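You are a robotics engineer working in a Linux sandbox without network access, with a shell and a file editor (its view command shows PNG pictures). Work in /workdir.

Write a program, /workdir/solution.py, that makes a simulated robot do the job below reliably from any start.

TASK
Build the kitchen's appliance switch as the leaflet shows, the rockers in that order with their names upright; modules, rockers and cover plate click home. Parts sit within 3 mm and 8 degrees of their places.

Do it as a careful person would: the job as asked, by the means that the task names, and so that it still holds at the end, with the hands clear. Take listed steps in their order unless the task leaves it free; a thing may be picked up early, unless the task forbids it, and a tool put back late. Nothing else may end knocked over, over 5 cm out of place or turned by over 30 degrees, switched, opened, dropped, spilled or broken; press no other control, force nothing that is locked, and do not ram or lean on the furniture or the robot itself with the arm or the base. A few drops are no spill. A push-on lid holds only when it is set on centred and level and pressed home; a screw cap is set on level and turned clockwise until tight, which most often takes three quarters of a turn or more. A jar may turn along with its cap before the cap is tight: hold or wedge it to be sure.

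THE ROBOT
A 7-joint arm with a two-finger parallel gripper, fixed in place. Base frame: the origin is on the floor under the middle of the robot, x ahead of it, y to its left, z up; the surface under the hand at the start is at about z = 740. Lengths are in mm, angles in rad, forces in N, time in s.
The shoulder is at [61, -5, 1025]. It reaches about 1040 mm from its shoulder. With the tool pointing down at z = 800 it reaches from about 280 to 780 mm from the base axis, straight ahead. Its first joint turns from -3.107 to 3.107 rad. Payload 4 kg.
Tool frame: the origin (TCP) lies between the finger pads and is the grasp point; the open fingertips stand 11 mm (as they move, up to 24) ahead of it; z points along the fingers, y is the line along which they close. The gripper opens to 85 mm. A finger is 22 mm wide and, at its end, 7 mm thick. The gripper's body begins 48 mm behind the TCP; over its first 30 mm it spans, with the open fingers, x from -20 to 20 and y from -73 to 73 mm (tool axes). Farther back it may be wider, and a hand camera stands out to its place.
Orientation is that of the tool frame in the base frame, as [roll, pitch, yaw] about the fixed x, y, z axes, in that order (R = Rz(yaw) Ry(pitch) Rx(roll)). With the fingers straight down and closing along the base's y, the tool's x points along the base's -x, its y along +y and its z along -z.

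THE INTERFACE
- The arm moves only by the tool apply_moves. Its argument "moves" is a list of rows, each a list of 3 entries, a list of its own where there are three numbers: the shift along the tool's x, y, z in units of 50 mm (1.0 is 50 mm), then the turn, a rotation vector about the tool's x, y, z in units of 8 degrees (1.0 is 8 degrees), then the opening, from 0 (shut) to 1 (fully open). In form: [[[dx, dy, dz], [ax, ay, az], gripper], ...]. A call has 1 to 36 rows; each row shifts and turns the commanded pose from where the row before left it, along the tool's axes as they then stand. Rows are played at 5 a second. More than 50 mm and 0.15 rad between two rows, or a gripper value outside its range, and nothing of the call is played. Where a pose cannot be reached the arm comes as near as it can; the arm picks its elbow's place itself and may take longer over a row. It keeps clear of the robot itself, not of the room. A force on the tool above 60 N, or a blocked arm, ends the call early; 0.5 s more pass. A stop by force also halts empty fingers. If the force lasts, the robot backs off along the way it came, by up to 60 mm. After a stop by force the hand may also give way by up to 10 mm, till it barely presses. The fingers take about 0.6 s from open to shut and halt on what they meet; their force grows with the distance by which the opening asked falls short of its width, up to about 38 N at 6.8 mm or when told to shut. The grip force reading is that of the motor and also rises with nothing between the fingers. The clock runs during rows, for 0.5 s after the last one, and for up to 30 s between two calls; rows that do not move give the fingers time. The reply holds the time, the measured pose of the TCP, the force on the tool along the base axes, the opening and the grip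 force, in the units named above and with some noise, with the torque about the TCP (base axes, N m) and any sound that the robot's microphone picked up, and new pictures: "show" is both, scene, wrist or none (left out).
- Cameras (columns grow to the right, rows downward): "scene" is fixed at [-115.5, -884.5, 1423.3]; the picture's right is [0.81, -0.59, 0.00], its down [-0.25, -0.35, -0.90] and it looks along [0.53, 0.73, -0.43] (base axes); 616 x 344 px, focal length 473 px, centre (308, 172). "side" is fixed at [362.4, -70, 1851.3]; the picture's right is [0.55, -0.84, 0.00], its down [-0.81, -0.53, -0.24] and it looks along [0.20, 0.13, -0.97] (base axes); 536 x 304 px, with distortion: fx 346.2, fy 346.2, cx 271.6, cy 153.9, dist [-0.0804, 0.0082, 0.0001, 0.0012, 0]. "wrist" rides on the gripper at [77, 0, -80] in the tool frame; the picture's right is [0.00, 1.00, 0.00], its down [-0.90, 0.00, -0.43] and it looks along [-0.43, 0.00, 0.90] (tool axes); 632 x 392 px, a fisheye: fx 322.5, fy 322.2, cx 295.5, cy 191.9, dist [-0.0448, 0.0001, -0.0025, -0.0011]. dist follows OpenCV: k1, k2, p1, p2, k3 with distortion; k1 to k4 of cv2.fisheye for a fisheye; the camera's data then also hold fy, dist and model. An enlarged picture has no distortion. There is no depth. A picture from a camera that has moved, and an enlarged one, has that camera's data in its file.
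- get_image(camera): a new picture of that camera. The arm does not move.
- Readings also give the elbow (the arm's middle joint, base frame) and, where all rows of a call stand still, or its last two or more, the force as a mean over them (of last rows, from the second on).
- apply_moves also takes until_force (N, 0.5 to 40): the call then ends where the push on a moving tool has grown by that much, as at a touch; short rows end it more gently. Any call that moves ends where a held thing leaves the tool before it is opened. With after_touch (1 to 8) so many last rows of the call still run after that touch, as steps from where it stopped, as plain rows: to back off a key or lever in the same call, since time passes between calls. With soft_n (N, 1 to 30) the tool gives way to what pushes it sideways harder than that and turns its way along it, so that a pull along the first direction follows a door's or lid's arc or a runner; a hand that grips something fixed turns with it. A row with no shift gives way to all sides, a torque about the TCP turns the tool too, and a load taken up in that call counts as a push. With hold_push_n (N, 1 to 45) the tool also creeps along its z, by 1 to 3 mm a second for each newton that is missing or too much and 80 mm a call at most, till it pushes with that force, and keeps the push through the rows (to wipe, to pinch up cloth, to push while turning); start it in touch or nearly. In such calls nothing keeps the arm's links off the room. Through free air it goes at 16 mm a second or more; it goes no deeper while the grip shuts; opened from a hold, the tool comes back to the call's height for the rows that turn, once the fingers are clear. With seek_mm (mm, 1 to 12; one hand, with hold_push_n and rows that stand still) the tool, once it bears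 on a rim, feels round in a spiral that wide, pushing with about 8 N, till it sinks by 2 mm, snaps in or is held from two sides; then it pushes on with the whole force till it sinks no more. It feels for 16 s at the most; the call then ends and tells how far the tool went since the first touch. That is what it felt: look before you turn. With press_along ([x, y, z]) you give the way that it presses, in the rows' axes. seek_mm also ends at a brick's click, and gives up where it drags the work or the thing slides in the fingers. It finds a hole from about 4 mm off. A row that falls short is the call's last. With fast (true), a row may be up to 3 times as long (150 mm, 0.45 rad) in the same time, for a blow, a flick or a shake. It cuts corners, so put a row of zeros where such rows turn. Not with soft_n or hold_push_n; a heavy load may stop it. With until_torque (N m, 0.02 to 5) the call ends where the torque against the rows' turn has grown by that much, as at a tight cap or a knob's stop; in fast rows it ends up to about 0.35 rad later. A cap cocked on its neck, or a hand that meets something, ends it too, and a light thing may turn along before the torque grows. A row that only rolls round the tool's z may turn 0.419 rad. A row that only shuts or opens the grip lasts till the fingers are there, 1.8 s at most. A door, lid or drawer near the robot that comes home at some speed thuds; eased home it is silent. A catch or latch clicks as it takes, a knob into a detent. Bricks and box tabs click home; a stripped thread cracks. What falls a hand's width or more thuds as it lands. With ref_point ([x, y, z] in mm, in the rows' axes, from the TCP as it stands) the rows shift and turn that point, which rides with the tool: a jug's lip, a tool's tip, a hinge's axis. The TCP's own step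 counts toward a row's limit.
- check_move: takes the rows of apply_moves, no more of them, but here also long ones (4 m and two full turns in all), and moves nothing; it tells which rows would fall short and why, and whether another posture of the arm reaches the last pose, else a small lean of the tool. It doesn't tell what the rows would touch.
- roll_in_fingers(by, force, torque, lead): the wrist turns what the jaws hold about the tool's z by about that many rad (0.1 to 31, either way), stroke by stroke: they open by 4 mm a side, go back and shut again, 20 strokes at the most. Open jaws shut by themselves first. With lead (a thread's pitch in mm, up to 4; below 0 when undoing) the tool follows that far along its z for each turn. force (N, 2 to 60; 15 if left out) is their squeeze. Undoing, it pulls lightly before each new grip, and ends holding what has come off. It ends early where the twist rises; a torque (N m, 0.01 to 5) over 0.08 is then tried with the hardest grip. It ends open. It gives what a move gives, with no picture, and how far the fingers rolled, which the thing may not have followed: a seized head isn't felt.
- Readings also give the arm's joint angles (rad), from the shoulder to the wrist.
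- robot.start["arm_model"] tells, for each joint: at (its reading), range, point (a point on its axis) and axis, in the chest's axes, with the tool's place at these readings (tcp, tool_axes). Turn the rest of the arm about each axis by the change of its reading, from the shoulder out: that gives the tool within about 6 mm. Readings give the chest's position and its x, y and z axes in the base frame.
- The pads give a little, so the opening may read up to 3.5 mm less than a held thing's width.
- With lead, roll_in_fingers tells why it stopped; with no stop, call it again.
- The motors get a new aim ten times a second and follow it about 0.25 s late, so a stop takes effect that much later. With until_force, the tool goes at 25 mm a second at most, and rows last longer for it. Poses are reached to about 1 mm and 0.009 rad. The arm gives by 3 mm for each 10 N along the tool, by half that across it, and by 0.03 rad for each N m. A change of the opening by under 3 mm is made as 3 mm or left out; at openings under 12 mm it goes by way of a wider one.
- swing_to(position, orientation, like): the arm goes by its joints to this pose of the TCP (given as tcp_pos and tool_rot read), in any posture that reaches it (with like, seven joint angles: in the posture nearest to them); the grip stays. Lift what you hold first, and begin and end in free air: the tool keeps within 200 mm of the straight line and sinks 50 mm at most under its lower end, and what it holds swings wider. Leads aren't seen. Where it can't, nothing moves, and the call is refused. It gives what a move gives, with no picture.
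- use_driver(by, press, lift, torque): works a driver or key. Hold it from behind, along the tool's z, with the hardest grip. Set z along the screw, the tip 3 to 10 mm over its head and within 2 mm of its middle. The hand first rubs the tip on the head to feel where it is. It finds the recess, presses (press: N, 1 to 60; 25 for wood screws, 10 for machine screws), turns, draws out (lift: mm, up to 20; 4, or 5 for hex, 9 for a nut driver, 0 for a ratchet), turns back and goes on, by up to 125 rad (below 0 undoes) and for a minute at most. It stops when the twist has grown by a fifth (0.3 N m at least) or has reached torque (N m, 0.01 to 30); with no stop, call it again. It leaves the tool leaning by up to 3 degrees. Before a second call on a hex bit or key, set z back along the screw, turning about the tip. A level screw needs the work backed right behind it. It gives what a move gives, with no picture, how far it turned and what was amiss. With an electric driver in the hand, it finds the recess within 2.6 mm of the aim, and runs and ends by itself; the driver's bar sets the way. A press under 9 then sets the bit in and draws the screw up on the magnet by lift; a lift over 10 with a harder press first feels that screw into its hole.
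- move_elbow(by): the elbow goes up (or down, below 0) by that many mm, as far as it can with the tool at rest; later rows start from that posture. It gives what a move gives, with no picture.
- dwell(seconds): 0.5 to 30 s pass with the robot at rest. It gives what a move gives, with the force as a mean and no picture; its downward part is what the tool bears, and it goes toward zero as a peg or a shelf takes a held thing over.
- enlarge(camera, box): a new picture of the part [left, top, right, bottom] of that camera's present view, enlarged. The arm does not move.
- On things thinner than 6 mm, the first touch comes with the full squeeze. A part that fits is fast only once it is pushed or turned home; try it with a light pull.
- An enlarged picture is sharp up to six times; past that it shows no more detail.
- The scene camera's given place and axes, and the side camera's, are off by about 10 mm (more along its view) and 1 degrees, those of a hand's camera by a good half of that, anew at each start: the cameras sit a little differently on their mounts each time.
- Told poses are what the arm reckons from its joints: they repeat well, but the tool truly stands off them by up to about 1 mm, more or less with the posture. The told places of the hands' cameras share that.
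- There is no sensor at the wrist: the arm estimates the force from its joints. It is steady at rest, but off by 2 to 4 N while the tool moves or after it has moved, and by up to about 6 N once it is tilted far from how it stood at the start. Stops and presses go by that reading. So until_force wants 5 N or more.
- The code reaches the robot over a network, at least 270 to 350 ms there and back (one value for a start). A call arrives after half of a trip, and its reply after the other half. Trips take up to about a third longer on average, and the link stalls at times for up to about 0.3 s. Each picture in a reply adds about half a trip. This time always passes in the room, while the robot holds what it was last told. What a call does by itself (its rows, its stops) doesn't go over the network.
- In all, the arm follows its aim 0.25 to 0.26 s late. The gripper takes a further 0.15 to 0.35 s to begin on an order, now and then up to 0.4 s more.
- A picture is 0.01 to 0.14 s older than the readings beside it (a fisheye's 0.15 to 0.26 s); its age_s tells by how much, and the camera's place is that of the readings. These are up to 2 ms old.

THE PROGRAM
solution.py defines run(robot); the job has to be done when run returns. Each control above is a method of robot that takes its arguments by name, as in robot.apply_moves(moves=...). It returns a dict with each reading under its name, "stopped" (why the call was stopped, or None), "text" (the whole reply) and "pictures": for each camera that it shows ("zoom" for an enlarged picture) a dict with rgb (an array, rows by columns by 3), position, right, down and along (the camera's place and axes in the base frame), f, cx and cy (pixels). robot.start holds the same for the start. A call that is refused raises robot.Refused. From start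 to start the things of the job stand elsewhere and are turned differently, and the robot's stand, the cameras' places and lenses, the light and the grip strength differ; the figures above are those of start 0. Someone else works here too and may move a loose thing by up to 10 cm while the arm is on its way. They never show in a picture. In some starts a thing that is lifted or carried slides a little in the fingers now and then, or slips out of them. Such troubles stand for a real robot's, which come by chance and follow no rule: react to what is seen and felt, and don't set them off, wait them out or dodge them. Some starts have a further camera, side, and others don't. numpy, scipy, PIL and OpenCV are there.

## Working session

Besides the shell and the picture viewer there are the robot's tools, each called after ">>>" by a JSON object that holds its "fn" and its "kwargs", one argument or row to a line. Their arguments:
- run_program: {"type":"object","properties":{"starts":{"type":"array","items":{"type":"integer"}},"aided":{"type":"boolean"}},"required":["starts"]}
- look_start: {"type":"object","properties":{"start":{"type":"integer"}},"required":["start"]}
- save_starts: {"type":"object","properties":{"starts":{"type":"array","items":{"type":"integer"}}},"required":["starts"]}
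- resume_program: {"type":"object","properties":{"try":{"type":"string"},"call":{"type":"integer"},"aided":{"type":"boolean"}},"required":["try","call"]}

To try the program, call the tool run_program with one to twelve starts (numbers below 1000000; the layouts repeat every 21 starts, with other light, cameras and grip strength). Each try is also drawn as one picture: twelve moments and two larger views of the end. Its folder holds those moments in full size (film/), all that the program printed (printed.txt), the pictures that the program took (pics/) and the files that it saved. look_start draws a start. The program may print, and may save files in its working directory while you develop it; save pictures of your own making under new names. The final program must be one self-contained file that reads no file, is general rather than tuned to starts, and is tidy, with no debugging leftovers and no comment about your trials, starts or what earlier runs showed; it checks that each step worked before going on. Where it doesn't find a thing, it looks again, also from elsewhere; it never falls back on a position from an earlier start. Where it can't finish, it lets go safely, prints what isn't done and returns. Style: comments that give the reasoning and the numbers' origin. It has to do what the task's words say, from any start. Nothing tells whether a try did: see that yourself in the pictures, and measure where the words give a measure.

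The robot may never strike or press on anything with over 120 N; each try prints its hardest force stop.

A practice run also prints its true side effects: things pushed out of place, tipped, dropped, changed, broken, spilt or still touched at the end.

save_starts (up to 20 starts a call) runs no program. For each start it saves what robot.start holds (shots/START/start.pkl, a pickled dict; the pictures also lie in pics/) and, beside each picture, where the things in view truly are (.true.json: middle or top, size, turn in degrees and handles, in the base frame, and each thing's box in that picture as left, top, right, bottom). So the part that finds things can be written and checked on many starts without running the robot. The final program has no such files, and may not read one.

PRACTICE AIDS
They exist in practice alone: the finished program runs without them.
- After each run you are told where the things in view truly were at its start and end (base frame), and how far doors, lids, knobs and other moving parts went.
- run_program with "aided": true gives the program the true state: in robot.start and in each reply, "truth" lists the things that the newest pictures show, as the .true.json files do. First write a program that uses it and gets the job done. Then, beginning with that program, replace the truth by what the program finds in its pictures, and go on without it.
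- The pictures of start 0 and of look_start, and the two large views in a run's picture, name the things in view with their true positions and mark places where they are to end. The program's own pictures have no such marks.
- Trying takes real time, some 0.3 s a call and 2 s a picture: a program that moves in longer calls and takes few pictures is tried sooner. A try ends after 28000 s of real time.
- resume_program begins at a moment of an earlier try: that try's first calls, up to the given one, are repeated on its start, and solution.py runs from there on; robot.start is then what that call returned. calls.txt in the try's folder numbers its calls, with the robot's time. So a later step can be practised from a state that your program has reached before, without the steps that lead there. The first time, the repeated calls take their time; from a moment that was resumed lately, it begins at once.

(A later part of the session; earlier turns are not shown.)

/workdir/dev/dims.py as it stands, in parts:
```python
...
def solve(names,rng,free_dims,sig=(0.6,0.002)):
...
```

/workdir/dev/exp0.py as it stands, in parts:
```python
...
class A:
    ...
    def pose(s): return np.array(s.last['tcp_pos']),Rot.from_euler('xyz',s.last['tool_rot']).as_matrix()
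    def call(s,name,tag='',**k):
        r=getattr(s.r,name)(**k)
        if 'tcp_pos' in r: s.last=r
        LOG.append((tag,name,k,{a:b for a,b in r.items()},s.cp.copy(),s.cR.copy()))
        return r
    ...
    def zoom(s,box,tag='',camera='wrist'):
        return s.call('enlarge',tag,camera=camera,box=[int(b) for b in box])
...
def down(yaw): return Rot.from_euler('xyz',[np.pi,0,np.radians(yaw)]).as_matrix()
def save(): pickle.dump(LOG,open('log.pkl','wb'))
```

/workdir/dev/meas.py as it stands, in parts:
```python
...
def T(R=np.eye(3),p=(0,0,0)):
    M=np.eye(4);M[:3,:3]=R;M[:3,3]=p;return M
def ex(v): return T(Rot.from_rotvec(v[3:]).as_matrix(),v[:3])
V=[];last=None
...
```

View /workdir/dev/a.png

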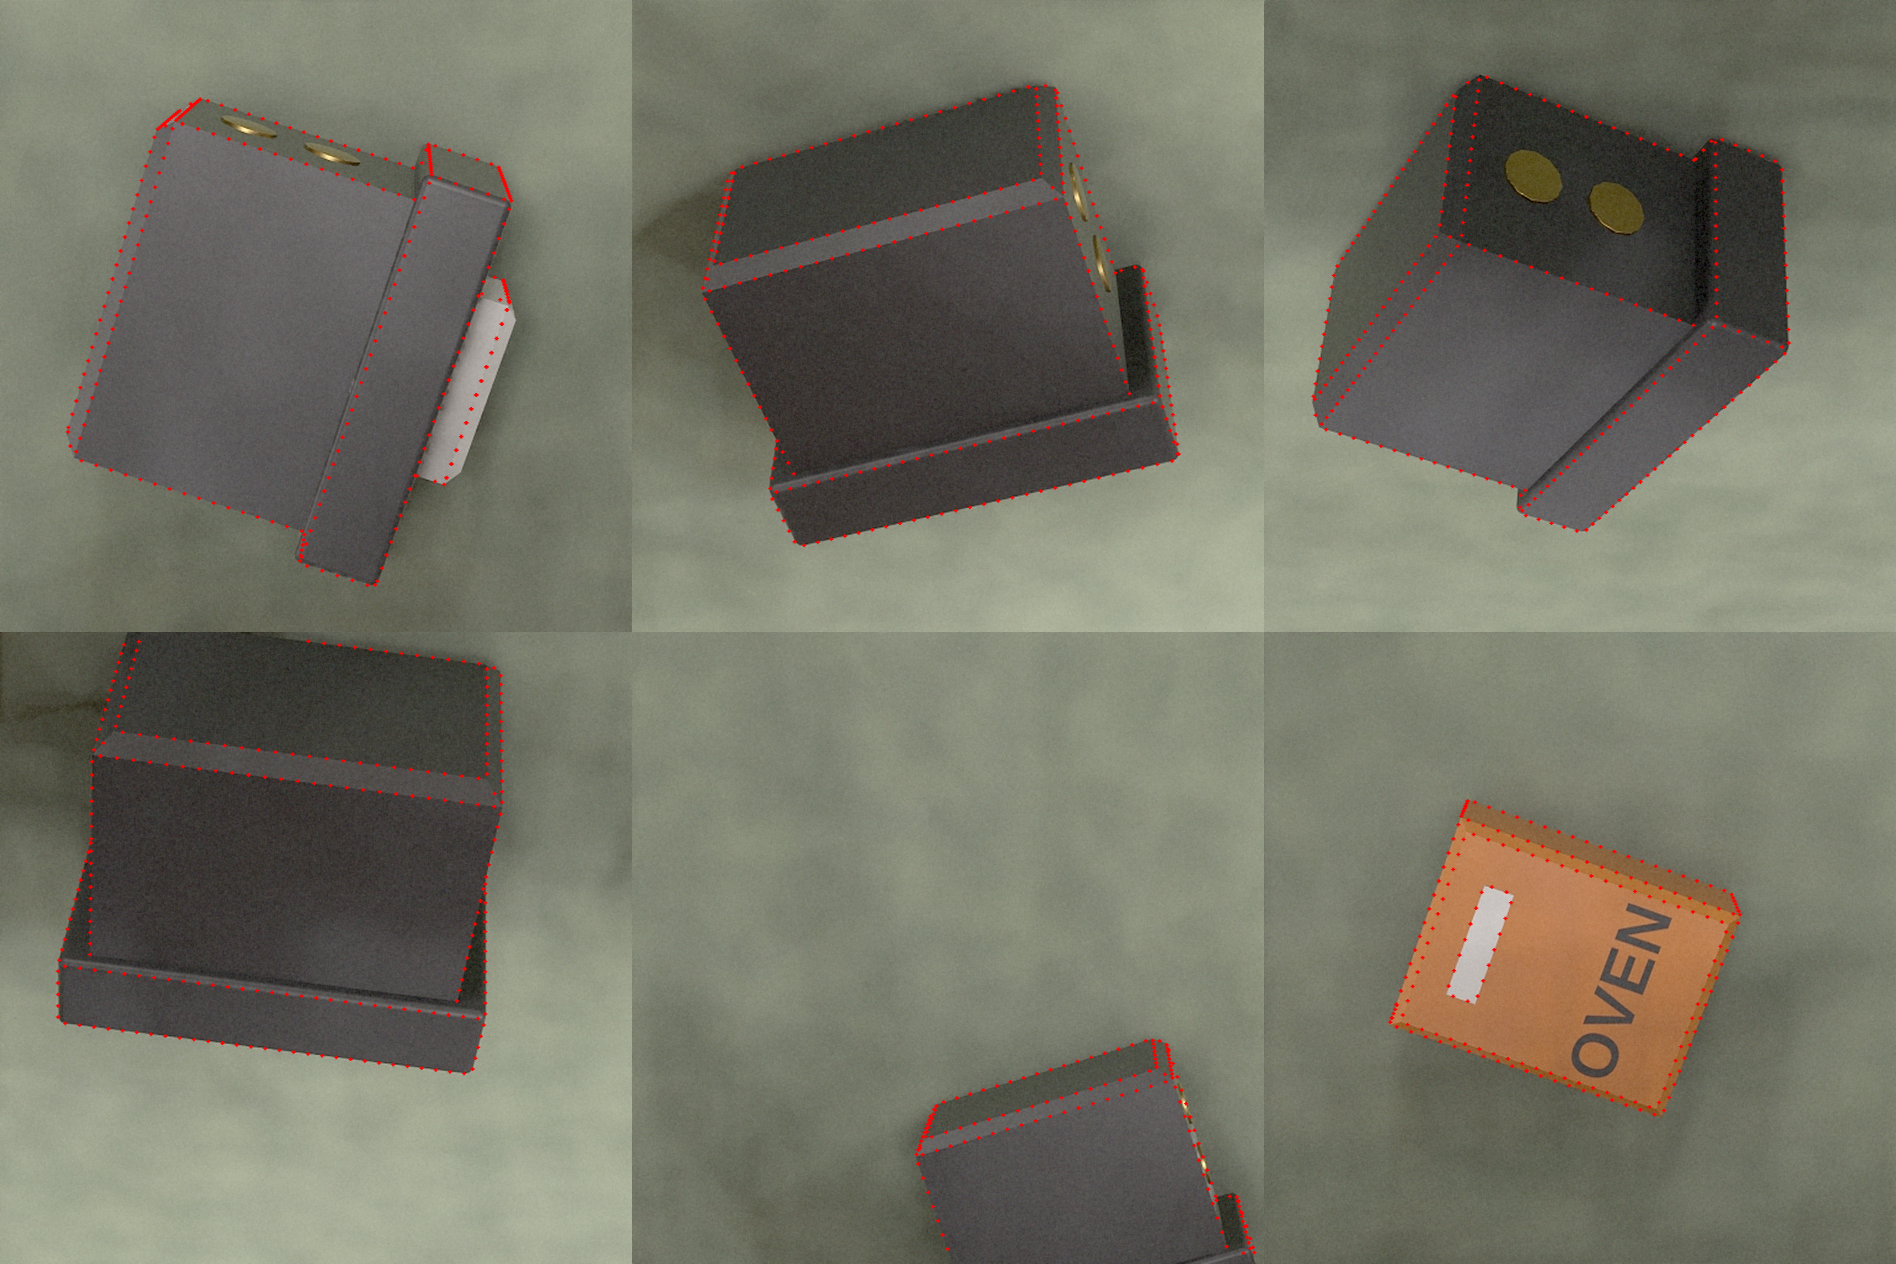

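View /workdir/dev/b.png

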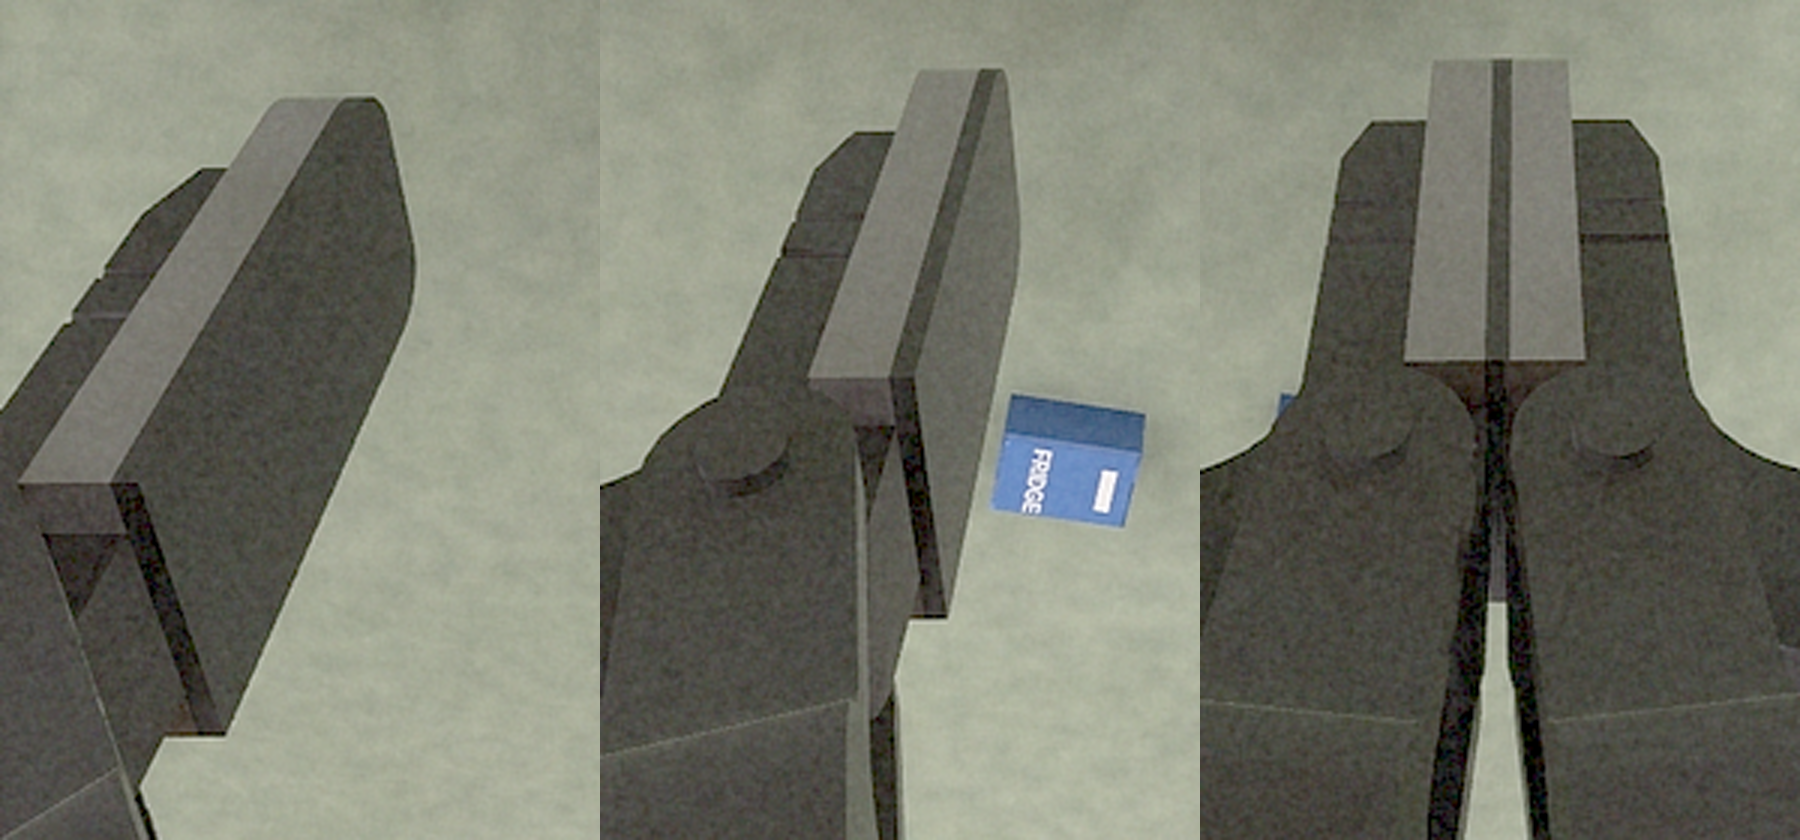

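```bash
cd /workdir; cat > dev/pads.py <<'E'
import sys;sys.path.insert(0,'dev')
from meas import *
X,ob,ds=pickle.load(open('dev/dims.pkl','rb'))
Ms=[np.linalg.inv(v['tool'])@v['T'] for v in V]
M=T(Rot.from_matrix([m[:3,:3] for m in Ms]).mean().as_matrix(),np.mean([m[:3,3] for m in Ms],0));print(np.round(M,4))
print('spread',np.round([m[:3,3] for m in Ms[::4]],1).tolist())
M=M@ex(X);print(np.round(M,4))
def onx(v,uv,x):
    d=M[:3,:3]@np.array([(uv[0]-v['cx'])/v['f'],(uv[1]-v['cy'])/v['f'],1]);o=M[:3,3];return np.round(o+d*(x-o[0])/d[0],2)
for i,uvs in [(34,[(278.3,300,11),(338.3,300,11),(287.3,200,11),(333,200,11),(247,232,7.5),(256,220,7.5)]),(31,[(169.3,306,11),(204.7,305.7,11),(215.7,386,-11),(206.5,203,11)]),(28,[(6.7,361.7,11),(45.7,361.3,11),(76,445,-11),(92,233,11)])]:
    print(V[i]['gap'],[onx(V[i],u[:2],u[2]).tolist() for u in uvs])
# row of pad top edge for each opening
for i in range(28,35):
    v=V[i];g=v['gap']
    rows=[]
    for sgn in (-1,1):
        z=np.arange(-35,30,0.1);P=np.c_[np.full_like(z,11),np.full_like(z,sgn*(g/2+4)),z];Pc=(P-M[:3,3])@M[:3,:3]
        u=v['f']*Pc[:,0]/Pc[:,2]+v['cx']-.5;w=v['f']*Pc[:,1]/Pc[:,2]+v['cy']-.5
        pr=map_coordinates(cv2.GaussianBlur(np.sqrt(v['rgb'].mean(2)+2),(0,0),1),[w,u],order=3);d=np.gradient(pr)
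        a=(z<-8);b=z>5
        rows.append((round(z[a][d[a].argmax()],1),round(z[b][abs(d[b]).argmax()],1)))
    print(g,rows)
E
python3 dev/pads.py; python3 - <<'E'
import pickle,numpy as np
np.set_printoptions(linewidth=200,suppress=True)
for i in range(0,24,2):
    s=pickle.load(open(f'/workdir/shots/{i}/start.pkl','rb'));m=s['arm_model'];P=np.array(m['point'])
    print(i,s['joint angles'],np.round(np.linalg.norm(np.diff(P,axis=0),axis=1),1),np.round(np.array(m['tcp'])+s['chest position']-np.array(s['tcp_pos']),1),m['range'][3])
E
```

```text
[[ 8.00000e-04 -9.02800e-01 -4.30100e-01  7.68062e+01]
 [ 1.00000e+00  6.00000e-04  4.00000e-04  8.60000e-02]
 [-1.00000e-04 -4.30100e-01  9.02800e-01 -8.01636e+01]
 [ 0.00000e+00  0.00000e+00  0.00000e+00  1.00000e+00]]
spread [[77.1, 0.1, -80.0], [76.7, 0.5, -80.2], [76.8, 0.1, -80.0], [76.6, 0.0, -79.9], [77.0, -0.1, -80.1], [76.6, -0.0, -80.2], [76.7, 0.1, -80.3], [76.7, 0.2, -80.3], [76.8, 0.0, -80.1]]
[[-6.00000e-03 -9.03800e-01 -4.27900e-01  7.92428e+01]
 [ 1.00000e+00 -6.40000e-03 -5.00000e-04  2.01390e+00]
 [-2.30000e-03 -4.27900e-01  9.03800e-01 -8.34631e+01]
 [ 0.00000e+00  0.00000e+00  0.00000e+00  1.00000e+00]]
0.0 [[11.0, -5.52, -13.37], [11.0, 5.74, -13.46], [11.0, -5.61, 20.5], [11.0, 5.81, 20.37], [7.5, -14.86, 12.21], [7.5, -13.25, 17.02]]
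38.0 [[11.0, -25.63, -14.71], [11.0, -19.07, -14.69], [-11.0, -19.13, -14.54], [11.0, -25.58, 19.39]]
85.1 [[11.0, -49.0, -26.67], [11.0, -42.64, -26.64], [-11.0, -42.51, -26.44], [11.0, -49.1, 7.54]]
85.1 [(np.float64(-32.7), np.float64(7.6)), (np.float64(-26.5), np.float64(7.7))]
68.0 [(np.float64(-20.6), np.float64(13.3)), (np.float64(-20.6), np.float64(13.5))]
51.3 [(np.float64(-16.7), np.float64(17.4)), (np.float64(-16.6), np.float64(17.5))]
38.0 [(np.float64(-14.7), np.float64(19.3)), (np.float64(-14.6), np.float64(19.4))]
25.1 [(np.float64(-13.5), np.float64(20.4)), (np.float64(-13.5), np.float64(20.5))]
13.3 [(np.float64(-13.1), np.float64(20.8)), (np.float64(-13.1), np.float64(20.8))]
0.0 [(np.float64(-13.5), np.float64(20.5)), (np.float64(-13.5), np.float64(20.5))]
0 [0.154, 0.223, -0.562, 1.442, 0.119, 1.511, 2.431] [128.5 210.5 210.5 208.5 105.9 167.5] [0.1 0.2 0. ] [0.03491, 2.53073]
2 [-0.578, 0.456, 0.283, 1.213, -0.126, 1.489, -2.299] [128.5 210.4 210.5 208.6 105.9 167.5] [0.2 0.  0. ] [0.03491, 2.53073]
4 [0.155, 0.504, 0.744, 1.393, -0.34, 1.375, -2.552] [128.5 210.5 210.5 208.4 106.  167.5] [0. 0. 0.] [0.03491, 2.53073]
6 [0.613, 0.253, -0.161, 1.461, 0.04, 1.431, 2.368] [128.5 210.5 210.4 208.6 105.8 167.5] [-0.2  0.1  0.1] [0.03491, 2.53073]
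8 [-1.059, 0.239, 0.01, 1.515, -0.003, 1.388, -2.072] [128.5 210.5 210.5 208.5 106.  167.5] [-0.1  0.1  0.1] [0.03491, 2.53073]
10 [0.134, 0.251, 0.574, 1.611, -0.14, 1.321, -2.683] [128.5 210.5 210.4 208.6 105.9 167.4] [-0.  -0.2  0.2] [0.03491, 2.53073]
12 [-0.375, 0.41, -1.133, 1.44, 0.37, 1.524, 2.4] [128.5 210.5 210.4 208.5 105.9 167.4] [-0.2  0.4 -0.6] [0.03491, 2.53073]
14 [-0.874, 0.304, 0.017, 1.634, -0.005, 1.204, -2.246] [128.5 210.5 210.5 208.6 105.8 167.5] [ 0.1 -0.2  0.1] [0.03491, 2.53073]
16 [0.941, 0.197, -0.012, 1.517, 0.002, 1.426, 2.19] [128.5 210.5 210.5 208.5 106.  167.4] [ 0.1 -0.1  0. ] [0.03491, 2.53073]
18 [0.222, 0.29, 0.522, 1.374, -0.141, 1.518, -2.85] [128.5 210.5 210.4 208.5 106.  167.5] [-0.1  0.1 -0.1] [0.03491, 2.53073]
20 [0.649, 0.459, -0.07, 1.271, 0.031, 1.41, 2.426] [128.5 210.5 210.5 208.5 106.  167.5] [-0.4  0.1 -0. ] [0.03491, 2.53073]
22 [0.044, 0.262, -0.604, 1.56, 0.15, 1.365, 2.478] [128.5 210.5 210.5 208.5 105.9 167.5] [ 0.1 -0.4 -0.1] [0.03491, 2.53073]
```

```bash
cd /workdir
cat > dev/ikstudy.py <<'E'
import pickle,numpy as np
from scipy.spatial.transform import Rotation as Rot
np.set_printoptions(linewidth=200,suppress=True,precision=3)
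s=pickle.load(open('shots/0/start.pkl','rb'));m=s['arm_model']
at=np.array(m['at']);Pt=np.array(m['point'])+s['chest position'];Ax=np.array(m['axis']);Ax/=np.linalg.norm(Ax,axis=1)[:,None]
tcp=np.array(m['tcp'])+s['chest position'];TA=np.array(m['tool_axes']).T
def fk(q):
    R=np.eye(3);t=np.zeros(3);P=[];A=[]
    for i in range(7):
        P.append(R@Pt[i]+t);A.append(R@Ax[i]);r=Rot.from_rotvec(Ax[i]*(q[i]-at[i])).as_matrix();t=t+R@(Pt[i]-r@Pt[i]);R=R@r
    return R@tcp+t,R@TA,np.array(P),np.array(A)
def track(q,p,R,W=np.ones(7),n=30):
    p0,R0,_,_=fk(q);rv=Rot.from_matrix(R0.T@R).as_rotvec();q=q.copy()
    for k in list(range(1,n+1))+[n]*3:
        pp=p0+(p-p0)*k/n;RR=R0@Rot.from_rotvec(rv*k/n).as_matrix()
        x,X,P,A=fk(q);J=np.vstack([np.cross(A,x-P).T/1000,A.T]);e=np.r_[(pp-x)/1000,Rot.from_matrix(RR@X.T).as_rotvec()]
        q+=W*(J.T@np.linalg.solve((J*W)@J.T+1e-6*np.eye(6),e))
    return q
if __name__=='__main__':
    L=pickle.load(open('runs/004_start0/log.pkl','rb'));q=np.array(s['joint angles'])
    for tag,name,k,r,cp,cR in L:
        if name!='apply_moves': continue
        q1=np.array(r['joint angles']);x,X,P,A=fk(q1)
        if np.linalg.norm(np.array(r['tcp_pos'])-cp)<2 and abs(q1-q).max()>0.05: print(q1,track(q,x,X)-q1,np.round(x-r['tcp_pos'],1))
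        q=q1
    x,X,P,A=fk(np.zeros(7));print(x,X,P,A)
E
python3 dev/ikstudy.py
```

```text
[-0.082  0.747 -0.424  1.201  0.298  1.26   2.81 ] [ 0.007 -0.002  0.014  0.    -0.01  -0.002  0.007] [-0.3 -0.3 -0.3]
[-0.15   0.447 -0.468  1.974  0.742  0.443  2.278] [ 0.15  -0.03   0.206  0.006 -0.203 -0.054  0.182] [ 0.1 -0.  -0.3]
[-0.045  0.778 -0.436  1.141  0.302  1.285  1.991] [ 0.001 -0.001  0.003  0.    -0.002 -0.     0.002] [ 0.7 -0.2  1. ]
[ 0.068  0.817 -0.248  1.014  0.182  1.332  1.29 ] [ 0.001 -0.     0.003  0.    -0.002 -0.     0.001] [ 0.8 -0.5  0.6]
[ 0.44   0.817 -0.124  1.187  0.539  1.265  1.189] [-0.     0.    -0.001 -0.     0.     0.    -0.   ] [0.5 0.1 0.5]
[-0.333  1.417 -2.009  1.136  1.611  2.049  3.063] [ 0.179 -0.627  1.483  0.011 -1.224 -0.736  0.485] [ 0.1 -0.1  0.4]
[-0.44   1.525 -1.792  1.7    1.833  1.518  2.246] [ 0.051  0.139 -0.182  0.002  0.126  0.19   0.056] [0.1 0.1 0.3]
[-0.115  1.339 -1.536  1.297  1.084  1.702  1.941] [ 0.017  0.138 -0.23   0.001  0.18   0.169 -0.08 ] [-0.2  0.4 -0.5]
[-0.11   1.121 -1.473  2.08   1.539  1.401  1.168] [ 0.    -0.005  0.005  0.    -0.002 -0.006  0.   ] [ 0.   0.1 -0.1]
[-0.157  1.175 -1.45   1.644  1.169  1.428  0.665] [-0.     0.003 -0.004 -0.     0.003  0.004 -0.002] [-0.5 -0.1 -0.2]
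[-0.187  1.354 -1.539  1.738  1.262  1.508  1.606] [ 0.  0. -0. -0.  0.  0. -0.] [0.  0.6 0.3]
[ 0.04   1.145 -1.304  1.857  1.3    1.461  0.3  ] [-0.001  0.005 -0.006 -0.     0.004  0.007 -0.002] [-0.2 -0.1 -0.1]
[-0.532  1.199 -1.768  1.459  1.211  1.798  2.138] [-0.005 -0.022  0.031 -0.    -0.024 -0.028  0.012] [0.  0.3 0. ]
[-0.63   1.326 -1.511  0.874  1.297  1.859  2.882] [ 0.002  0.044 -0.114  0.     0.102  0.057 -0.016] [ 0.1 -0.5  0.6]
[-0.773  1.22  -1.424  1.206  1.185  1.555  1.166] [-0.     0.004 -0.007 -0.     0.006  0.004 -0.002] [0.3 0.3 0.3]
[-0.763  1.112 -1.363  1.813  1.574  1.405  1.232] [ 0.    -0.002  0.002  0.    -0.001 -0.003  0.   ] [ 0.1 -0.   0.4]
[-1.138  1.234 -1.559  1.815  1.47   1.213  2.431] [ 0.     0.004 -0.005  0.     0.003  0.005 -0.001] [-0.4 -0.4 -0. ]
[-0.386  1.328 -1.377  1.168  1.087  1.693  2.388] [ 0. -0.  0.  0. -0. -0.  0.] [ 0.1 -0.  -0.1]
[-0.319  1.042 -1.134  1.667  1.22   1.328  0.75 ] [-0.     0.001 -0.001 -0.     0.001  0.001 -0.   ] [-0.  -0.2 -0.1]
[-0.834  1.201 -1.438  1.97   1.422  1.     2.707] [-0.     0.004 -0.004 -0.     0.003  0.005 -0.001] [0.3 0.1 0.1]
[ 0.075  1.019 -1.283  1.119  0.958  1.583  2.025] [ 0.    -0.001  0.001  0.    -0.001 -0.001  0.   ] [-0.4  0.3  0.2]
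[ 0.227  1.468 -1.595  1.595  1.983  1.627  1.508] [ 0.017  0.119 -0.157  0.001  0.125  0.146  0.069] [ 0.3 -0.2  0. ]
[-0.49   1.14  -1.756  1.609  1.124  1.721  1.946] [ 0.001  0.005 -0.006  0.     0.004  0.006 -0.003] [-0.3  0.2 -0.4]
[-1.171  1.316 -1.749  1.382  1.354  1.789  2.887] [ 0.009  0.037 -0.056  0.     0.045  0.049 -0.012] [0.4 0.2 0.4]
[  59.867    1.479 2069.381] [[-1.  0. -0.]
 [-0. -1.  0.]
 [-0.  0.  1.]] [[  60.1      0.1    896.4  ]
 [  60.082   -5.26  1024.8  ]
 [  60.108  -11.646 1235.218]
 [  60.088   -5.301 1445.579]
 [  60.11     1.078 1653.982]
 [  60.044    1.289 1759.881]
 [  59.942    1.463 1927.381]] [[ 0.  0.  1.]
 [-0.  1.  0.]
 [ 0. -0. -1.]
 [-0.  1. -0.]
 [ 0. -0. -1.]
 [-0.  1. -0.]
 [ 0. -0. -1.]]
```

```bash
cd /workdir; cat > dev/exp1.py <<'E'
class K:
    def __init__(s,st):
        m=st['arm_model'];s.at=np.array(m['at']);s.Pt=np.array(m['point'])+st['chest position'];s.Ax=np.array(m['axis']);s.Ax/=np.linalg.norm(s.Ax,axis=1)[:,None]
        s.tcp=np.array(m['tcp'])+st['chest position'];s.TA=np.array(m['tool_axes']).T
    def fk(s,q):
        R=np.eye(3);t=np.zeros(3);P=[];A=[]
        for i in range(7):
            P.append(R@s.Pt[i]+t);A.append(R@s.Ax[i]);r=Rot.from_rotvec(s.Ax[i]*(q[i]-s.at[i])).as_matrix();t=t+R@(s.Pt[i]-r@s.Pt[i]);R=R@r
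        return R@s.tcp+t,R@s.TA,np.array(P),np.array(A)
    def ik(s,p,R):
        best=None
        w=p-R[:,2]*310
        for q7 in (-2,0,2):
            q=np.array([np.arctan2(w[1],w[0]-60),0.8,0,1.2,0,1.1,q7]);W=np.array([1,1,0,1,1,1,1.])
            for k in range(60):
                x,X,P,A=s.fk(q);J=np.vstack([np.cross(A,x-P).T/1000,A.T]);e=np.r_[(p-x)/1000,Rot.from_matrix(R@X.T).as_rotvec()]
                d=W*(J.T@np.linalg.solve((J*W)@J.T+1e-4*np.eye(6),e));q+=d*min(1,0.3/abs(d).max())
            q[6]=(q[6]+np.pi)%(2*np.pi)-np.pi
            c=np.linalg.norm(e)*1000+abs(q[4])+abs(q[6])*.1
            if best is None or c<best[0]: best=(c,q)
        return best[1]
def Z(a): return Rot.from_euler('z',a,degrees=True).as_matrix()
def tip(g): return 24.4-57.15+np.sqrt(57.15**2-(g/2-5.6)**2)
def lean(yaw,t): return down(yaw)@Rot.from_euler('y',t,degrees=True).as_matrix()
class B(A):
    def swing(s,p,R,tag='swing'):
        p=np.array(p,float);q=s.k.ik(p,R);q0=np.array(s.last['joint angles']);t0=s.last['time_s']
        r=s.call('swing_to',tag,position=list(p),orientation=list(Rot.from_matrix(R).as_euler('xyz')),like=list(q))
        x,X=s.pose();s.cp,s.cR=p,R
        print(tag,'dt',round(r['time_s']-t0,1),'maxdq',round(abs(q-q0).max(),2),'q',np.round(q,2),'qerr',round(abs(r['joint angles']-q).max(),3),'err',np.round(x-p,1),np.round(Rot.from_matrix(X@R.T).as_rotvec(),4),r['stopped'])
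    def to(s,p,R=None,g=None,tag='',step=40,still=0,**k):
        if g is not None: s.g=g/85
        if R is None: R=s.cR
        p=np.array(p,float);t0=s.last['time_s']
        rows=s.rows(p,R,s.g,step,(s.cp,s.cR))+[[[0,0,0],[0,0,0],s.g]]*still
        s.cp,s.cR=p,R
        r=s.call('apply_moves',tag,moves=rows,**k);q,Q=s.pose()
        print(tag,'dt',round(r['time_s']-t0,1),'z',q[2],'err',np.round(q-p,1),np.round(Rot.from_matrix(Q@R.T).as_rotvec()*1e3,0),r['stopped'],'F',r['ft_force'],'gap',r['finger_gap'],r['finger_force'],{k:v for k,v in r.items() if k not in KEYS})
        if r['stopped']: s.cp,s.cR=q,Q
        return r
    def dz(s,d,**k): return s.to(s.cp+[0,0,d],**k)
    def grip(s,g,tag='grip'): return s.to(s.cp,g=g,tag=tag)
KEYS={'stopped','text','time_s','tcp_pos','tool_rot','ft_force','moment','finger_gap','finger_force','joint angles','elbow','chest position','chest axes','pictures','mean force',"joints allow a turn about the tool's z of",'truth'}
E
cat dev/exp0.py dev/exp1.py > solution.py; cat >> solution.py <<'E'
def run(robot):
  try:
    a=B(robot);a.k=K(robot.start)
    HAND=[190,150,400,360]
    a.swing([480,100,950],down(54));a.zoom([170,20,330,180],'gripper','scene')
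    a.swing([480,233,860],down(6.86))
    for i in range(5): a.to(a.cp+[0.3,0,0],tag='step x .3')
    for i in range(3): a.to(a.cp+[-0.5,0,0],tag='step x -.5')
    for i in range(4): a.to(a.cp,Z(0.15)@a.cR,tag='yaw .15')
    a.to([479.6,233.8,790],down(6.86),g=62,tag='down')
    a.to([479.6,233.8,741+tip(50)],tag='down',step=10)
    a.grip(0);a.dz(100,tag='lift');a.zoom([100,20,490,390],'frame held')
    Bx=np.array([649.8,80.6,0]);Rb=down(90.05)
    a.swing(Bx+[0,0,860],Rb)
    a.to(Bx+[0,0,793+tip(50)+12],tag='hover');a.zoom([100,20,490,390],'frame hover')
    a.dz(-15,step=3,until_force=8,tag='seat');a.grip(60);a.dz(90,tag='up');a.zoom([130,20,460,350],'frame on')
    # module
    c=np.array([653,314.7,752]);n=Z(147)@[1,0,0]
    R=lean(147,-45);print('tool z',R[:,2],'x',R[:,0])
    p=c+n*9+[0,0,1.5]-R[:,2]*(tip(42)-7)
    a.swing(p-R[:,2]*60+[0,0,60],R);a.zoom([195,92,395,292],'module hover')
    a.to(p-R[:,2]*40,g=58,tag='pre');a.to(p,step=10,until_force=10,tag='down');a.grip(0);a.dz(70,tag='lift');a.zoom(HAND,'module held')
    Rm=Z(147)@Rot.from_euler('y',86.6,degrees=True).as_matrix()
    Rg=Rm.T@R;pg=Rm.T@(p-c)
    Rn=Z(0);S=np.array([540,250,760.])
    print('place tool z',(Rn@Rg)[:,2],(Rn@Rg)[:,0])
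    Rn=Z(180) if (Rg[0,2]<0) else Z(0)
    Rn=Z(-90)@Rn
    a.swing(S+Rn@pg+[0,0,70],Rn@Rg);a.to(S+Rn@pg+[0,0,6],tag='pre');a.dz(-9,step=2,until_force=6,tag='set');a.zoom(HAND,'module set')
    a.grip(58);a.to(a.cp-a.cR[:,2]*50,tag='back');a.dz(40)
    a.swing(S+[0,0,110],down(90));a.zoom([235,130,355,250],'module standing')
    a.to([540,250,740+27+1+tip(42)],step=20,until_force=10,tag='down');a.grip(0);a.dz(110,tag='lift');a.zoom(HAND,'module held')
    zs=800+1+tip(42)
    a.swing(Bx+[0,0,zs+70],Rb);a.to(Bx+[0,0,zs+32],tag='hover');a.zoom([170,100,420,350],'module hover')
    a.dz(-12,step=3,until_force=10,tag='in')
    a.dz(-14,step=3,until_force=10,tag='in')
    for i in range(8):
        r=a.dz(-2,tag='push',still=2)
        if r['ft_force'][2]>40: break
    a.grip(54);a.dz(50,tag='up');a.zoom([170,100,420,350],'module in')
    a.grip(0);a.to(Bx+[0,0,813+24+3],tag='pre')
    for i in range(9):
        r=a.dz(-2,tag='press',still=2)
        if r['ft_force'][2]>42: break
    a.dz(70,g=42)
    a.swing([554.6,52.5,860],down(-19.9));a.to([554.6,52.5,741+tip(30)+20]);a.dz(-20,step=10);a.grip(0);a.dz(120);a.zoom(HAND,'rocker held')
    zs=808+1+tip(30)
    a.swing(Bx+[0,0,zs+50],Rb);a.to(Bx+[0,0,zs+10],tag='hover');a.zoom([190,130,400,340],'rocker hover')
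    for i in range(12):
        r=a.dz(-2,tag='push',still=2)
        if r['ft_force'][2]>40: break
    a.grip(42);a.dz(60);a.zoom([190,100,400,310],'rocker on')
    r=a.call('move_elbow',by=-40);print(r['elbow'],r['joint angles'],r['time_s'])
    r=a.call('move_elbow',by=100);print(r['elbow'],r['joint angles'],r['time_s'],r['stopped'])
  finally: save()
E
```

```text
(no output)
```

>>> {"fn": "run_program", "kwargs": {
  "starts": [0]
}}

```text
start 0: the program ran to its end; ended at 181 s after 101 calls; force stops 0; side effects: none; picture: runs/005_start0/film.png
truly, at the start (base frame, mm): grid frame middle [480.0, 233.0, 744.0], turned -173.0 degrees; switch module middle [573.0, 418.0, 752.0], turned -108.0 degrees; switch module middle [878.0, 377.0, 752.0], turned -47.0 degrees; switch module middle [653.0, 314.0, 752.0], turned -33.0 degrees; switch module middle [748.0, 223.0, 752.0], turned -82.0 degrees; switch module middle [714.0, 570.0, 752.0], turned -51.0 degrees; red hob rocker middle [598.0, -104.0, 746.0], turned 101.0 degrees; orange oven rocker middle [555.0, 52.0, 746.0], turned 160.0 degrees; blue fridge rocker middle [681.0, -341.0, 746.0], turned -13.0 degrees; green washer rocker middle [480.0, 13.0, 746.0], turned 112.0 degrees; yellow hood rocker middle [795.0, 103.0, 746.0], turned -156.0 degrees; steel cover plate middle [623.0, -169.0, 750.0], turned 2.0 degrees
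truly, at the end (base frame, mm): grid frame middle [650.0, 80.0, 796.0], turned -90.0 degrees; switch module middle [573.0, 418.0, 752.0], turned -108.0 degrees; switch module middle [878.0, 377.0, 752.0], turned -47.0 degrees; switch module middle [650.0, 80.0, 794.0], turned 90.0 degrees; switch module middle [748.0, 223.0, 752.0], turned -82.0 degrees; switch module middle [714.0, 570.0, 752.0], turned -51.0 degrees; red hob rocker middle [598.0, -104.0, 746.0], turned 101.0 degrees; orange oven rocker middle [650.0, 80.0, 816.0], turned -90.0 degrees; blue fridge rocker middle [681.0, -341.0, 746.0], turned -13.0 degrees; green washer rocker middle [480.0, 13.0, 746.0], turned 112.0 degrees; yellow hood rocker middle [795.0, 103.0, 746.0], turned -156.0 degrees; steel cover plate middle [623.0, -169.0, 750.0], turned 2.0 degrees; appliance switch leaflet middle [942.0, 89.0, 873.0], turned -89.0 degrees
 [ 0.8  0.5 14.4] [-0. -6. -5.] None F [-4.4, -1.1, 20.5] gap 0.0 28.2 {}
press dt 1.5 z 837.6 err [ 0.4  0.5 15.6] [-0. -6. -3.] None F [-5.1, -1.4, 23.4] gap 0.0 27.8 {'heard': 'snap'}
 dt 1.7 z 892.1 err [-0.2 -0.2  0.1] [-0. -2. -3.] None F [2.9, -0.8, -2.5] gap 42.2 0.1 {}
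swing dt 6.4 maxdq 1.87 q [ 0.1   0.64  0.    1.6  -0.    0.91 -0.45] qerr 0.019 err [ 0.1 -0.6  0.1] [ 0.0027 -0.0031 -0.0017] None
 dt 1.3 z 785.0 err [0.9 0.2 0.4] [ 3. -3. -2.] None F [-0.2, 0.6, 0.1] gap 42.2 0.0 {}
 dt 1.2 z 764.5 err [-0.2 -0.2 -0.1] [ 1. -1. -2.] None F [1.8, -1.6, 0.2] gap 42.2 0.0 {}
grip dt 1.4 z 764.9 err [-0.2 -0.2  0.3] [ 1. -2. -2.] None F [1.9, -1.5, 0.4] gap 30.0 37.4 {}
 dt 1.6 z 885.2 err [ 0.1 -0.3  0.6] [ 1. -2. -2.] None F [3.1, -0.4, 0.3] gap 30.0 37.9 {}
swing dt 7.0 maxdq 1.87 q [0.13 0.81 0.   1.16 0.   1.17 1.44] qerr 0.017 err [-0.5  0.1 -0.4] [-0.004   0.0016 -0.0007] None
hover dt 1.1 z 842.0 err [-0.2  0.  -0.6] [-4.  2. -1.] None F [0.4, 1.4, -0.4] gap 30.0 37.8 {}
push dt 2.0 z 840.5 err [ 0.   0.  -0.1] [-4.  2. -1.] None F [1.5, 0.5, -2.1] gap 30.0 37.5 {}
push dt 1.4 z 838.6 err [ 0.1  0.  -0. ] [-4.  2. -1.] None F [-0.2, 0.3, -0.9] gap 30.0 37.6 {}
push dt 1.4 z 836.7 err [0.1 0.  0.1] [-4.  2. -1.] None F [0.1, -0.4, -0.5] gap 30.0 38.3 {}
push dt 1.4 z 835.6 err [0.2 0.2 1. ] [-2.  1. -1.] None F [-0.2, 0.3, 0.2] gap 30.0 37.8 {}
push dt 1.4 z 835.6 err [0.4 0.2 3. ] [-2.  1. -1.] None F [-1.2, 0.1, 3.7] gap 30.0 37.8 {}
push dt 1.4 z 835.6 err [0.6 0.2 5. ] [-2.  1. -1.] None F [-2.6, -0.1, 6.7] gap 30.0 37.5 {}
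push dt 1.5 z 835.5 err [0.6 0.2 6.9] [-2. -3. -1.] None F [-2.8, 0.6, 9.5] gap 30.0 37.2 {}
push dt 1.4 z 835.5 err [0.6 0.2 8.9] [ 0. -3. -1.] None F [-3.9, 0.4, 12.5] gap 30.0 37.4 {}
push dt 1.4 z 835.5 err [ 0.6  0.2 10.9] [-2. -6. -1.] None F [-3.6, -0.3, 15.0] gap 30.0 37.5 {}
push dt 1.4 z 835.4 err [ 0.6  0.2 12.8] [ 0. -4. -1.] None F [-6.1, 0.0, 18.5] gap 30.0 37.9 {}
push dt 1.5 z 835.4 err [ 0.6  0.2 14.8] [-2. -6. -1.] None F [-5.9, -0.6, 20.9] gap 30.0 37.9 {}
push dt 1.4 z 835.3 err [ 0.6  0.2 16.7] [ 0. -6. -1.] None F [-6.7, -1.3, 25.0] gap 30.0 37.2 {}
grip dt 2.3 z 835.5 err [ 0.2  0.3 16.9] [ 0. -4. -1.] None F [0.9, -0.5, -2.0] gap 42.2 0.1 {}
 dt 1.5 z 879.0 err [ 0.  -0.1  0.4] [ 0. -6. -1.] None F [2.2, -0.5, -1.4] gap 42.2 0.1 {}
[391.1, -77.9, 1272.8] [-0.209, 0.949, -0.791, 1.148, 0.649, 1.281, 1.037] 178.7
[371.0, -2.0, 1308.8] [0.012, 0.834, -0.255, 1.157, 0.206, 1.173, 1.304] 180.8 None
```

```bash
cd /workdir; cat runs/005_start0/printed.txt | cut -c1-220 | head -60
```

```text
swing dt 5.9 maxdq 1.72 q [0.23 0.39 0.   1.7  0.   1.05 0.71] qerr 0.033 err [-0.3 -0.5 -0.2] [ 0.0034 -0.0005  0.0035] None
swing dt 4.6 maxdq 1.09 q [ 0.5   0.6   0.    1.66 -0.    0.87 -0.38] qerr 0.004 err [ 0.3  0.4 -0.5] [-0.0018  0.0018  0.0043] None
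step x .3 dt 1.0 z 859.7 err [ 0.1  0.2 -0.3] [0. 2. 4.] None F [2.0, 0.2, -1.3] gap 85.1 0.0 {}
step x .3 dt 1.1 z 859.7 err [-0.3  0.1 -0.3] [0. 2. 4.] None F [2.0, 0.3, -1.4] gap 85.1 0.0 {}
step x .3 dt 1.0 z 859.7 err [-0.6  0.1 -0.3] [0. 2. 4.] None F [2.1, 0.3, -1.3] gap 85.1 0.2 {}
step x .3 dt 1.0 z 859.7 err [ 0.3  0.1 -0.3] [-2.  2.  4.] None F [1.8, 0.2, -1.7] gap 85.1 0.0 {}
step x .3 dt 1.0 z 860.1 err [-0.3  0.4  0.1] [0. 2. 4.] None F [0.7, 1.3, -2.1] gap 85.1 0.1 {}
step x -.5 dt 1.1 z 860.0 err [0.2 0.3 0. ] [0. 2. 4.] None F [0.7, 1.4, -2.1] gap 85.1 0.1 {}
step x -.5 dt 1.0 z 860.0 err [0.7 0.3 0. ] [0. 2. 4.] None F [0.7, 1.3, -2.1] gap 85.1 0.0 {}
step x -.5 dt 1.0 z 860.0 err [-0.4  0.3  0. ] [0. 2. 4.] None F [1.9, 0.2, -1.8] gap 85.1 0.1 {}
yaw .15 dt 1.1 z 860.0 err [-0.4  0.2  0. ] [0. 2. 2.] None F [1.9, 0.2, -1.8] gap 85.1 0.1 {}
yaw .15 dt 1.0 z 860.0 err [-0.4  0.2  0. ] [ 0.  2. -1.] None F [2.0, 0.2, -1.9] gap 85.1 0.0 {}
yaw .15 dt 1.0 z 860.0 err [-0.4  0.2  0. ] [ 0.  2. -4.] None F [2.0, 0.2, -1.8] gap 85.1 0.0 {}
yaw .15 dt 1.0 z 860.0 err [-0.4  0.1  0. ] [-1.  2.  3.] None F [1.4, -0.1, -1.6] gap 85.1 0.0 {}
down dt 1.2 z 789.4 err [-0.1  0.6 -0.6] [-0. -0.  4.] None F [-0.7, -0.1, -1.6] gap 62.3 0.1 {}
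down dt 1.4 z 761.8 err [ 0.1  0.5 -0.2] [-0. -0.  4.] None F [0.0, 0.2, -2.1] gap 61.9 0.2 {}
grip dt 2.2 z 762.1 err [-0.1  0.5  0.1] [-0. -0.  4.] None F [2.3, 0.6, -1.1] gap 50.2 38.3 {}
lift dt 1.5 z 862.3 err [-0.5  0.   0.3] [-1.  1.  4.] None F [2.7, 1.4, -2.9] gap 50.2 37.4 {}
swing dt 6.8 maxdq 1.82 q [0.13 0.84 0.   1.19 0.   1.12 1.44] qerr 0.038 err [ 0.1  0.1 -0.2] [ 0.      0.0016 -0.0047] None
hover dt 1.1 z 827.0 err [0.  0.2 1. ] [-0. -0. -5.] None F [0.2, 0.6, -0.2] gap 50.2 37.7 {}
seat dt 2.2 z 813.8 err [0.4 0.1 2.8] [ 2.  2. -1.] None F [0.2, 0.1, 7.1] gap 50.2 37.7 {}
grip dt 1.9 z 813.9 err [0.3 0.1 2.9] [ 2.  2. -1.] None F [2.1, 0.5, 0.8] gap 60.0 0.0 {}
up dt 1.4 z 900.8 err [-0.3 -0.2 -0.2] [ 2.  1. -1.] None F [0.7, -0.6, -3.2] gap 60.0 0.0 {}
tool z [ 0.59302965 -0.38511795 -0.70710678] x [-0.59302965  0.38511795 -0.70710678]
swing dt 4.1 maxdq 0.89 q [0.92 0.93 0.   1.29 0.93 1.08 1.12] qerr 0.014 err [0.1 0.2 0.3] [-0.0019  0.0017  0.0008] None
pre dt 1.9 z 792.8 err [0.4 0.3 0.2] [-2.  2. -1.] None F [0.7, 0.1, 0.7] gap 60.0 0.1 {}
down dt 2.4 z 764.8 err [ 0.4 -0.6  0.5] [0. 3. 1.] None F [0.8, 0.4, 0.2] gap 60.0 0.1 {}
grip dt 2.1 z 764.4 err [ 0.  -0.7  0.1] [-1.  3. -0.] None F [0.6, -0.2, 0.4] gap 42.2 37.9 {}
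lift dt 1.4 z 834.7 err [-0.1  0.4  0.4] [-1.  3. -0.] None F [1.9, 0.1, -1.2] gap 42.2 37.9 {}
place tool z [ 6.63926213e-01 -2.64037958e-17 -7.47798090e-01] [ 7.47798090e-01 -7.56629241e-17  6.63926213e-01]
swing dt 13.9 maxdq 3.54 q [ 0.77  1.13  0.    0.85  0.5   1.7  -2.41] qerr 0.047 err [ 0.3  0.1 -0.4] [0.0031 0.0027 0.0024] None
pre dt 1.2 z 786.3 err [-0.5 -0.  -0.2] [2. 1. 4.] None F [0.8, -0.3, 0.4] gap 42.2 37.8 {}
set dt 2.0 z 782.2 err [-0.5  0.1  4.7] [3. 3. 2.] stopped in row 5: the force on the tool changed by as much as was asked; the commanded pose now lies on the row's line, as far along as the tool got F [2.4, 0.2, -0.2] g
grip dt 1.9 z 782.2 err [0. 0. 0.] [0. 0. 0.] None F [2.4, 0.2, -0.6] gap 57.8 0.0 {}
back dt 1.2 z 820.0 err [-0.3  0.1  0.3] [0. 0. 0.] None F [1.1, 1.2, -1.4] gap 57.8 0.1 {}
 dt 1.1 z 859.7 err [-0.  0.  0.] [2. 2. 1.] None F [-0.8, 0.8, -0.7] gap 57.8 0.0 {}
swing dt 10.9 maxdq 3.45 q [0.48 0.71 0.   1.42 0.   1.02 1.09] qerr 0.021 err [ 0.   0.4 -0.4] [ 0.      0.0006 -0.0018] None
down dt 4.5 z 790.5 err [-0.1 -0.2  0.2] [ 2.  1. -2.] None F [3.0, 0.7, -0.9] gap 57.8 0.2 {}
grip dt 1.9 z 790.4 err [-0.3 -0.2  0.1] [ 0.  1. -2.] None F [2.7, -0.1, -0.7] gap 42.2 37.7 {}
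lift dt 1.4 z 901.1 err [-0.1 -0.3  0.8] [ 2.  1. -2.] None F [2.0, -1.3, 0.1] gap 42.2 37.2 {}
swing dt 2.6 maxdq 0.37 q [0.13 0.8  0.   1.14 0.   1.2  1.44] qerr 0.005 err [ 0.   0.  -0.3] [ 0.002   0.0006 -0.0027] None
hover dt 1.1 z 854.9 err [-0.5 -0.3 -0.4] [ 2.  2. -3.] None F [0.3, -0.3, 0.1] gap 42.2 38.3 {}
in dt 2.1 z 843.2 err [-0.6  0.9 -0.1] [ 5.  2. -3.] None F [0.2, 2.8, 0.4] gap 42.2 37.9 {}
in dt 1.8 z 829.6 err [-0.2  1.2  0.3] [ 3.  1. -3.] None F [0.4, 2.6, 0.2] gap 42.2 37.5 {}
push dt 1.4 z 827.7 err [-0.1  1.1  0.4] [ 5.  1. -3.] None F [1.7, 3.0, -1.7] gap 42.2 38.1 {}
push dt 1.4 z 825.7 err [0.1 1.4 0.4] [ 3.  1. -3.] None F [1.5, 3.2, -0.1] gap 42.2 37.7 {}
push dt 1.5 z 825.5 err [0.2 1.4 2.2] [ 3.  1. -3.] None F [0.9, 3.2, 3.3] gap 42.2 37.6 {}
push dt 1.4 z 825.4 err [0.5 1.4 4.1] [ 3. -2. -3.] None F [-0.2, 3.0, 6.5] gap 42.2 38.0 {}
push dt 1.4 z 825.4 err [0.5 1.4 6.1] [ 3. -4. -3.] None F [-0.6, 2.2, 9.3] gap 42.2 37.9 {}
push dt 1.4 z 825.3 err [0.5 1.3 8. ] [ 3. -4. -3.] None F [0.7, 0.6, 11.4] gap 42.2 37.4 {}
push dt 1.5 z 825.3 err [ 0.5  1.3 10. ] [ 3. -4. -3.] None F [-1.0, 0.3, 14.8] gap 42.2 38.5 {}
push dt 1.4 z 825.2 err [ 0.5  1.3 11.9] [ 3. -4. -3.] None F [-2.2, 0.2, 17.8] gap 42.2 37.4 {}
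grip dt 1.9 z 824.8 err [ 0.9  1.  11.5] [ 3. -4. -3.] None F [-0.4, 0.6, -0.1] gap 54.0 0.0 {}
up dt 1.3 z 863.5 err [-0.1  0.1  0.2] [ 3. -4. -3.] None F [0.7, -0.8, -2.1] gap 54.0 0.0 {}
grip dt 2.1 z 863.1 err [ 0.1  0.4 -0.2] [-2.  1. -5.] None F [2.1, -0.4, -2.2] gap 0.0 28.8 {}
pre dt 1.0 z 841.4 err [0.1 0.  1.4] [-2. -2. -5.] None F [1.4, 1.1, -0.6] gap 0.0 29.0 {}
press dt 1.4 z 838.7 err [-0.3  0.3  0.7] [-2. -2. -5.] None F [1.1, -1.8, 1.1] gap 0.0 27.7 {}
press dt 1.4 z 838.7 err [-0.3  0.3  2.7] [-2. -2. -5.] None F [0.1, -2.0, 4.7] gap 0.0 28.0 {}
press dt 1.5 z 838.6 err [-0.2  0.3  4.6] [-2. -2. -5.] None F [-1.2, -2.2, 7.7] gap 0.0 27.9 {}
press dt 1.4 z 838.7 err [0.7 0.5 6.7] [-0. -4. -5.] None F [0.1, -1.1, 8.7] gap 0.0 28.0 {}
```

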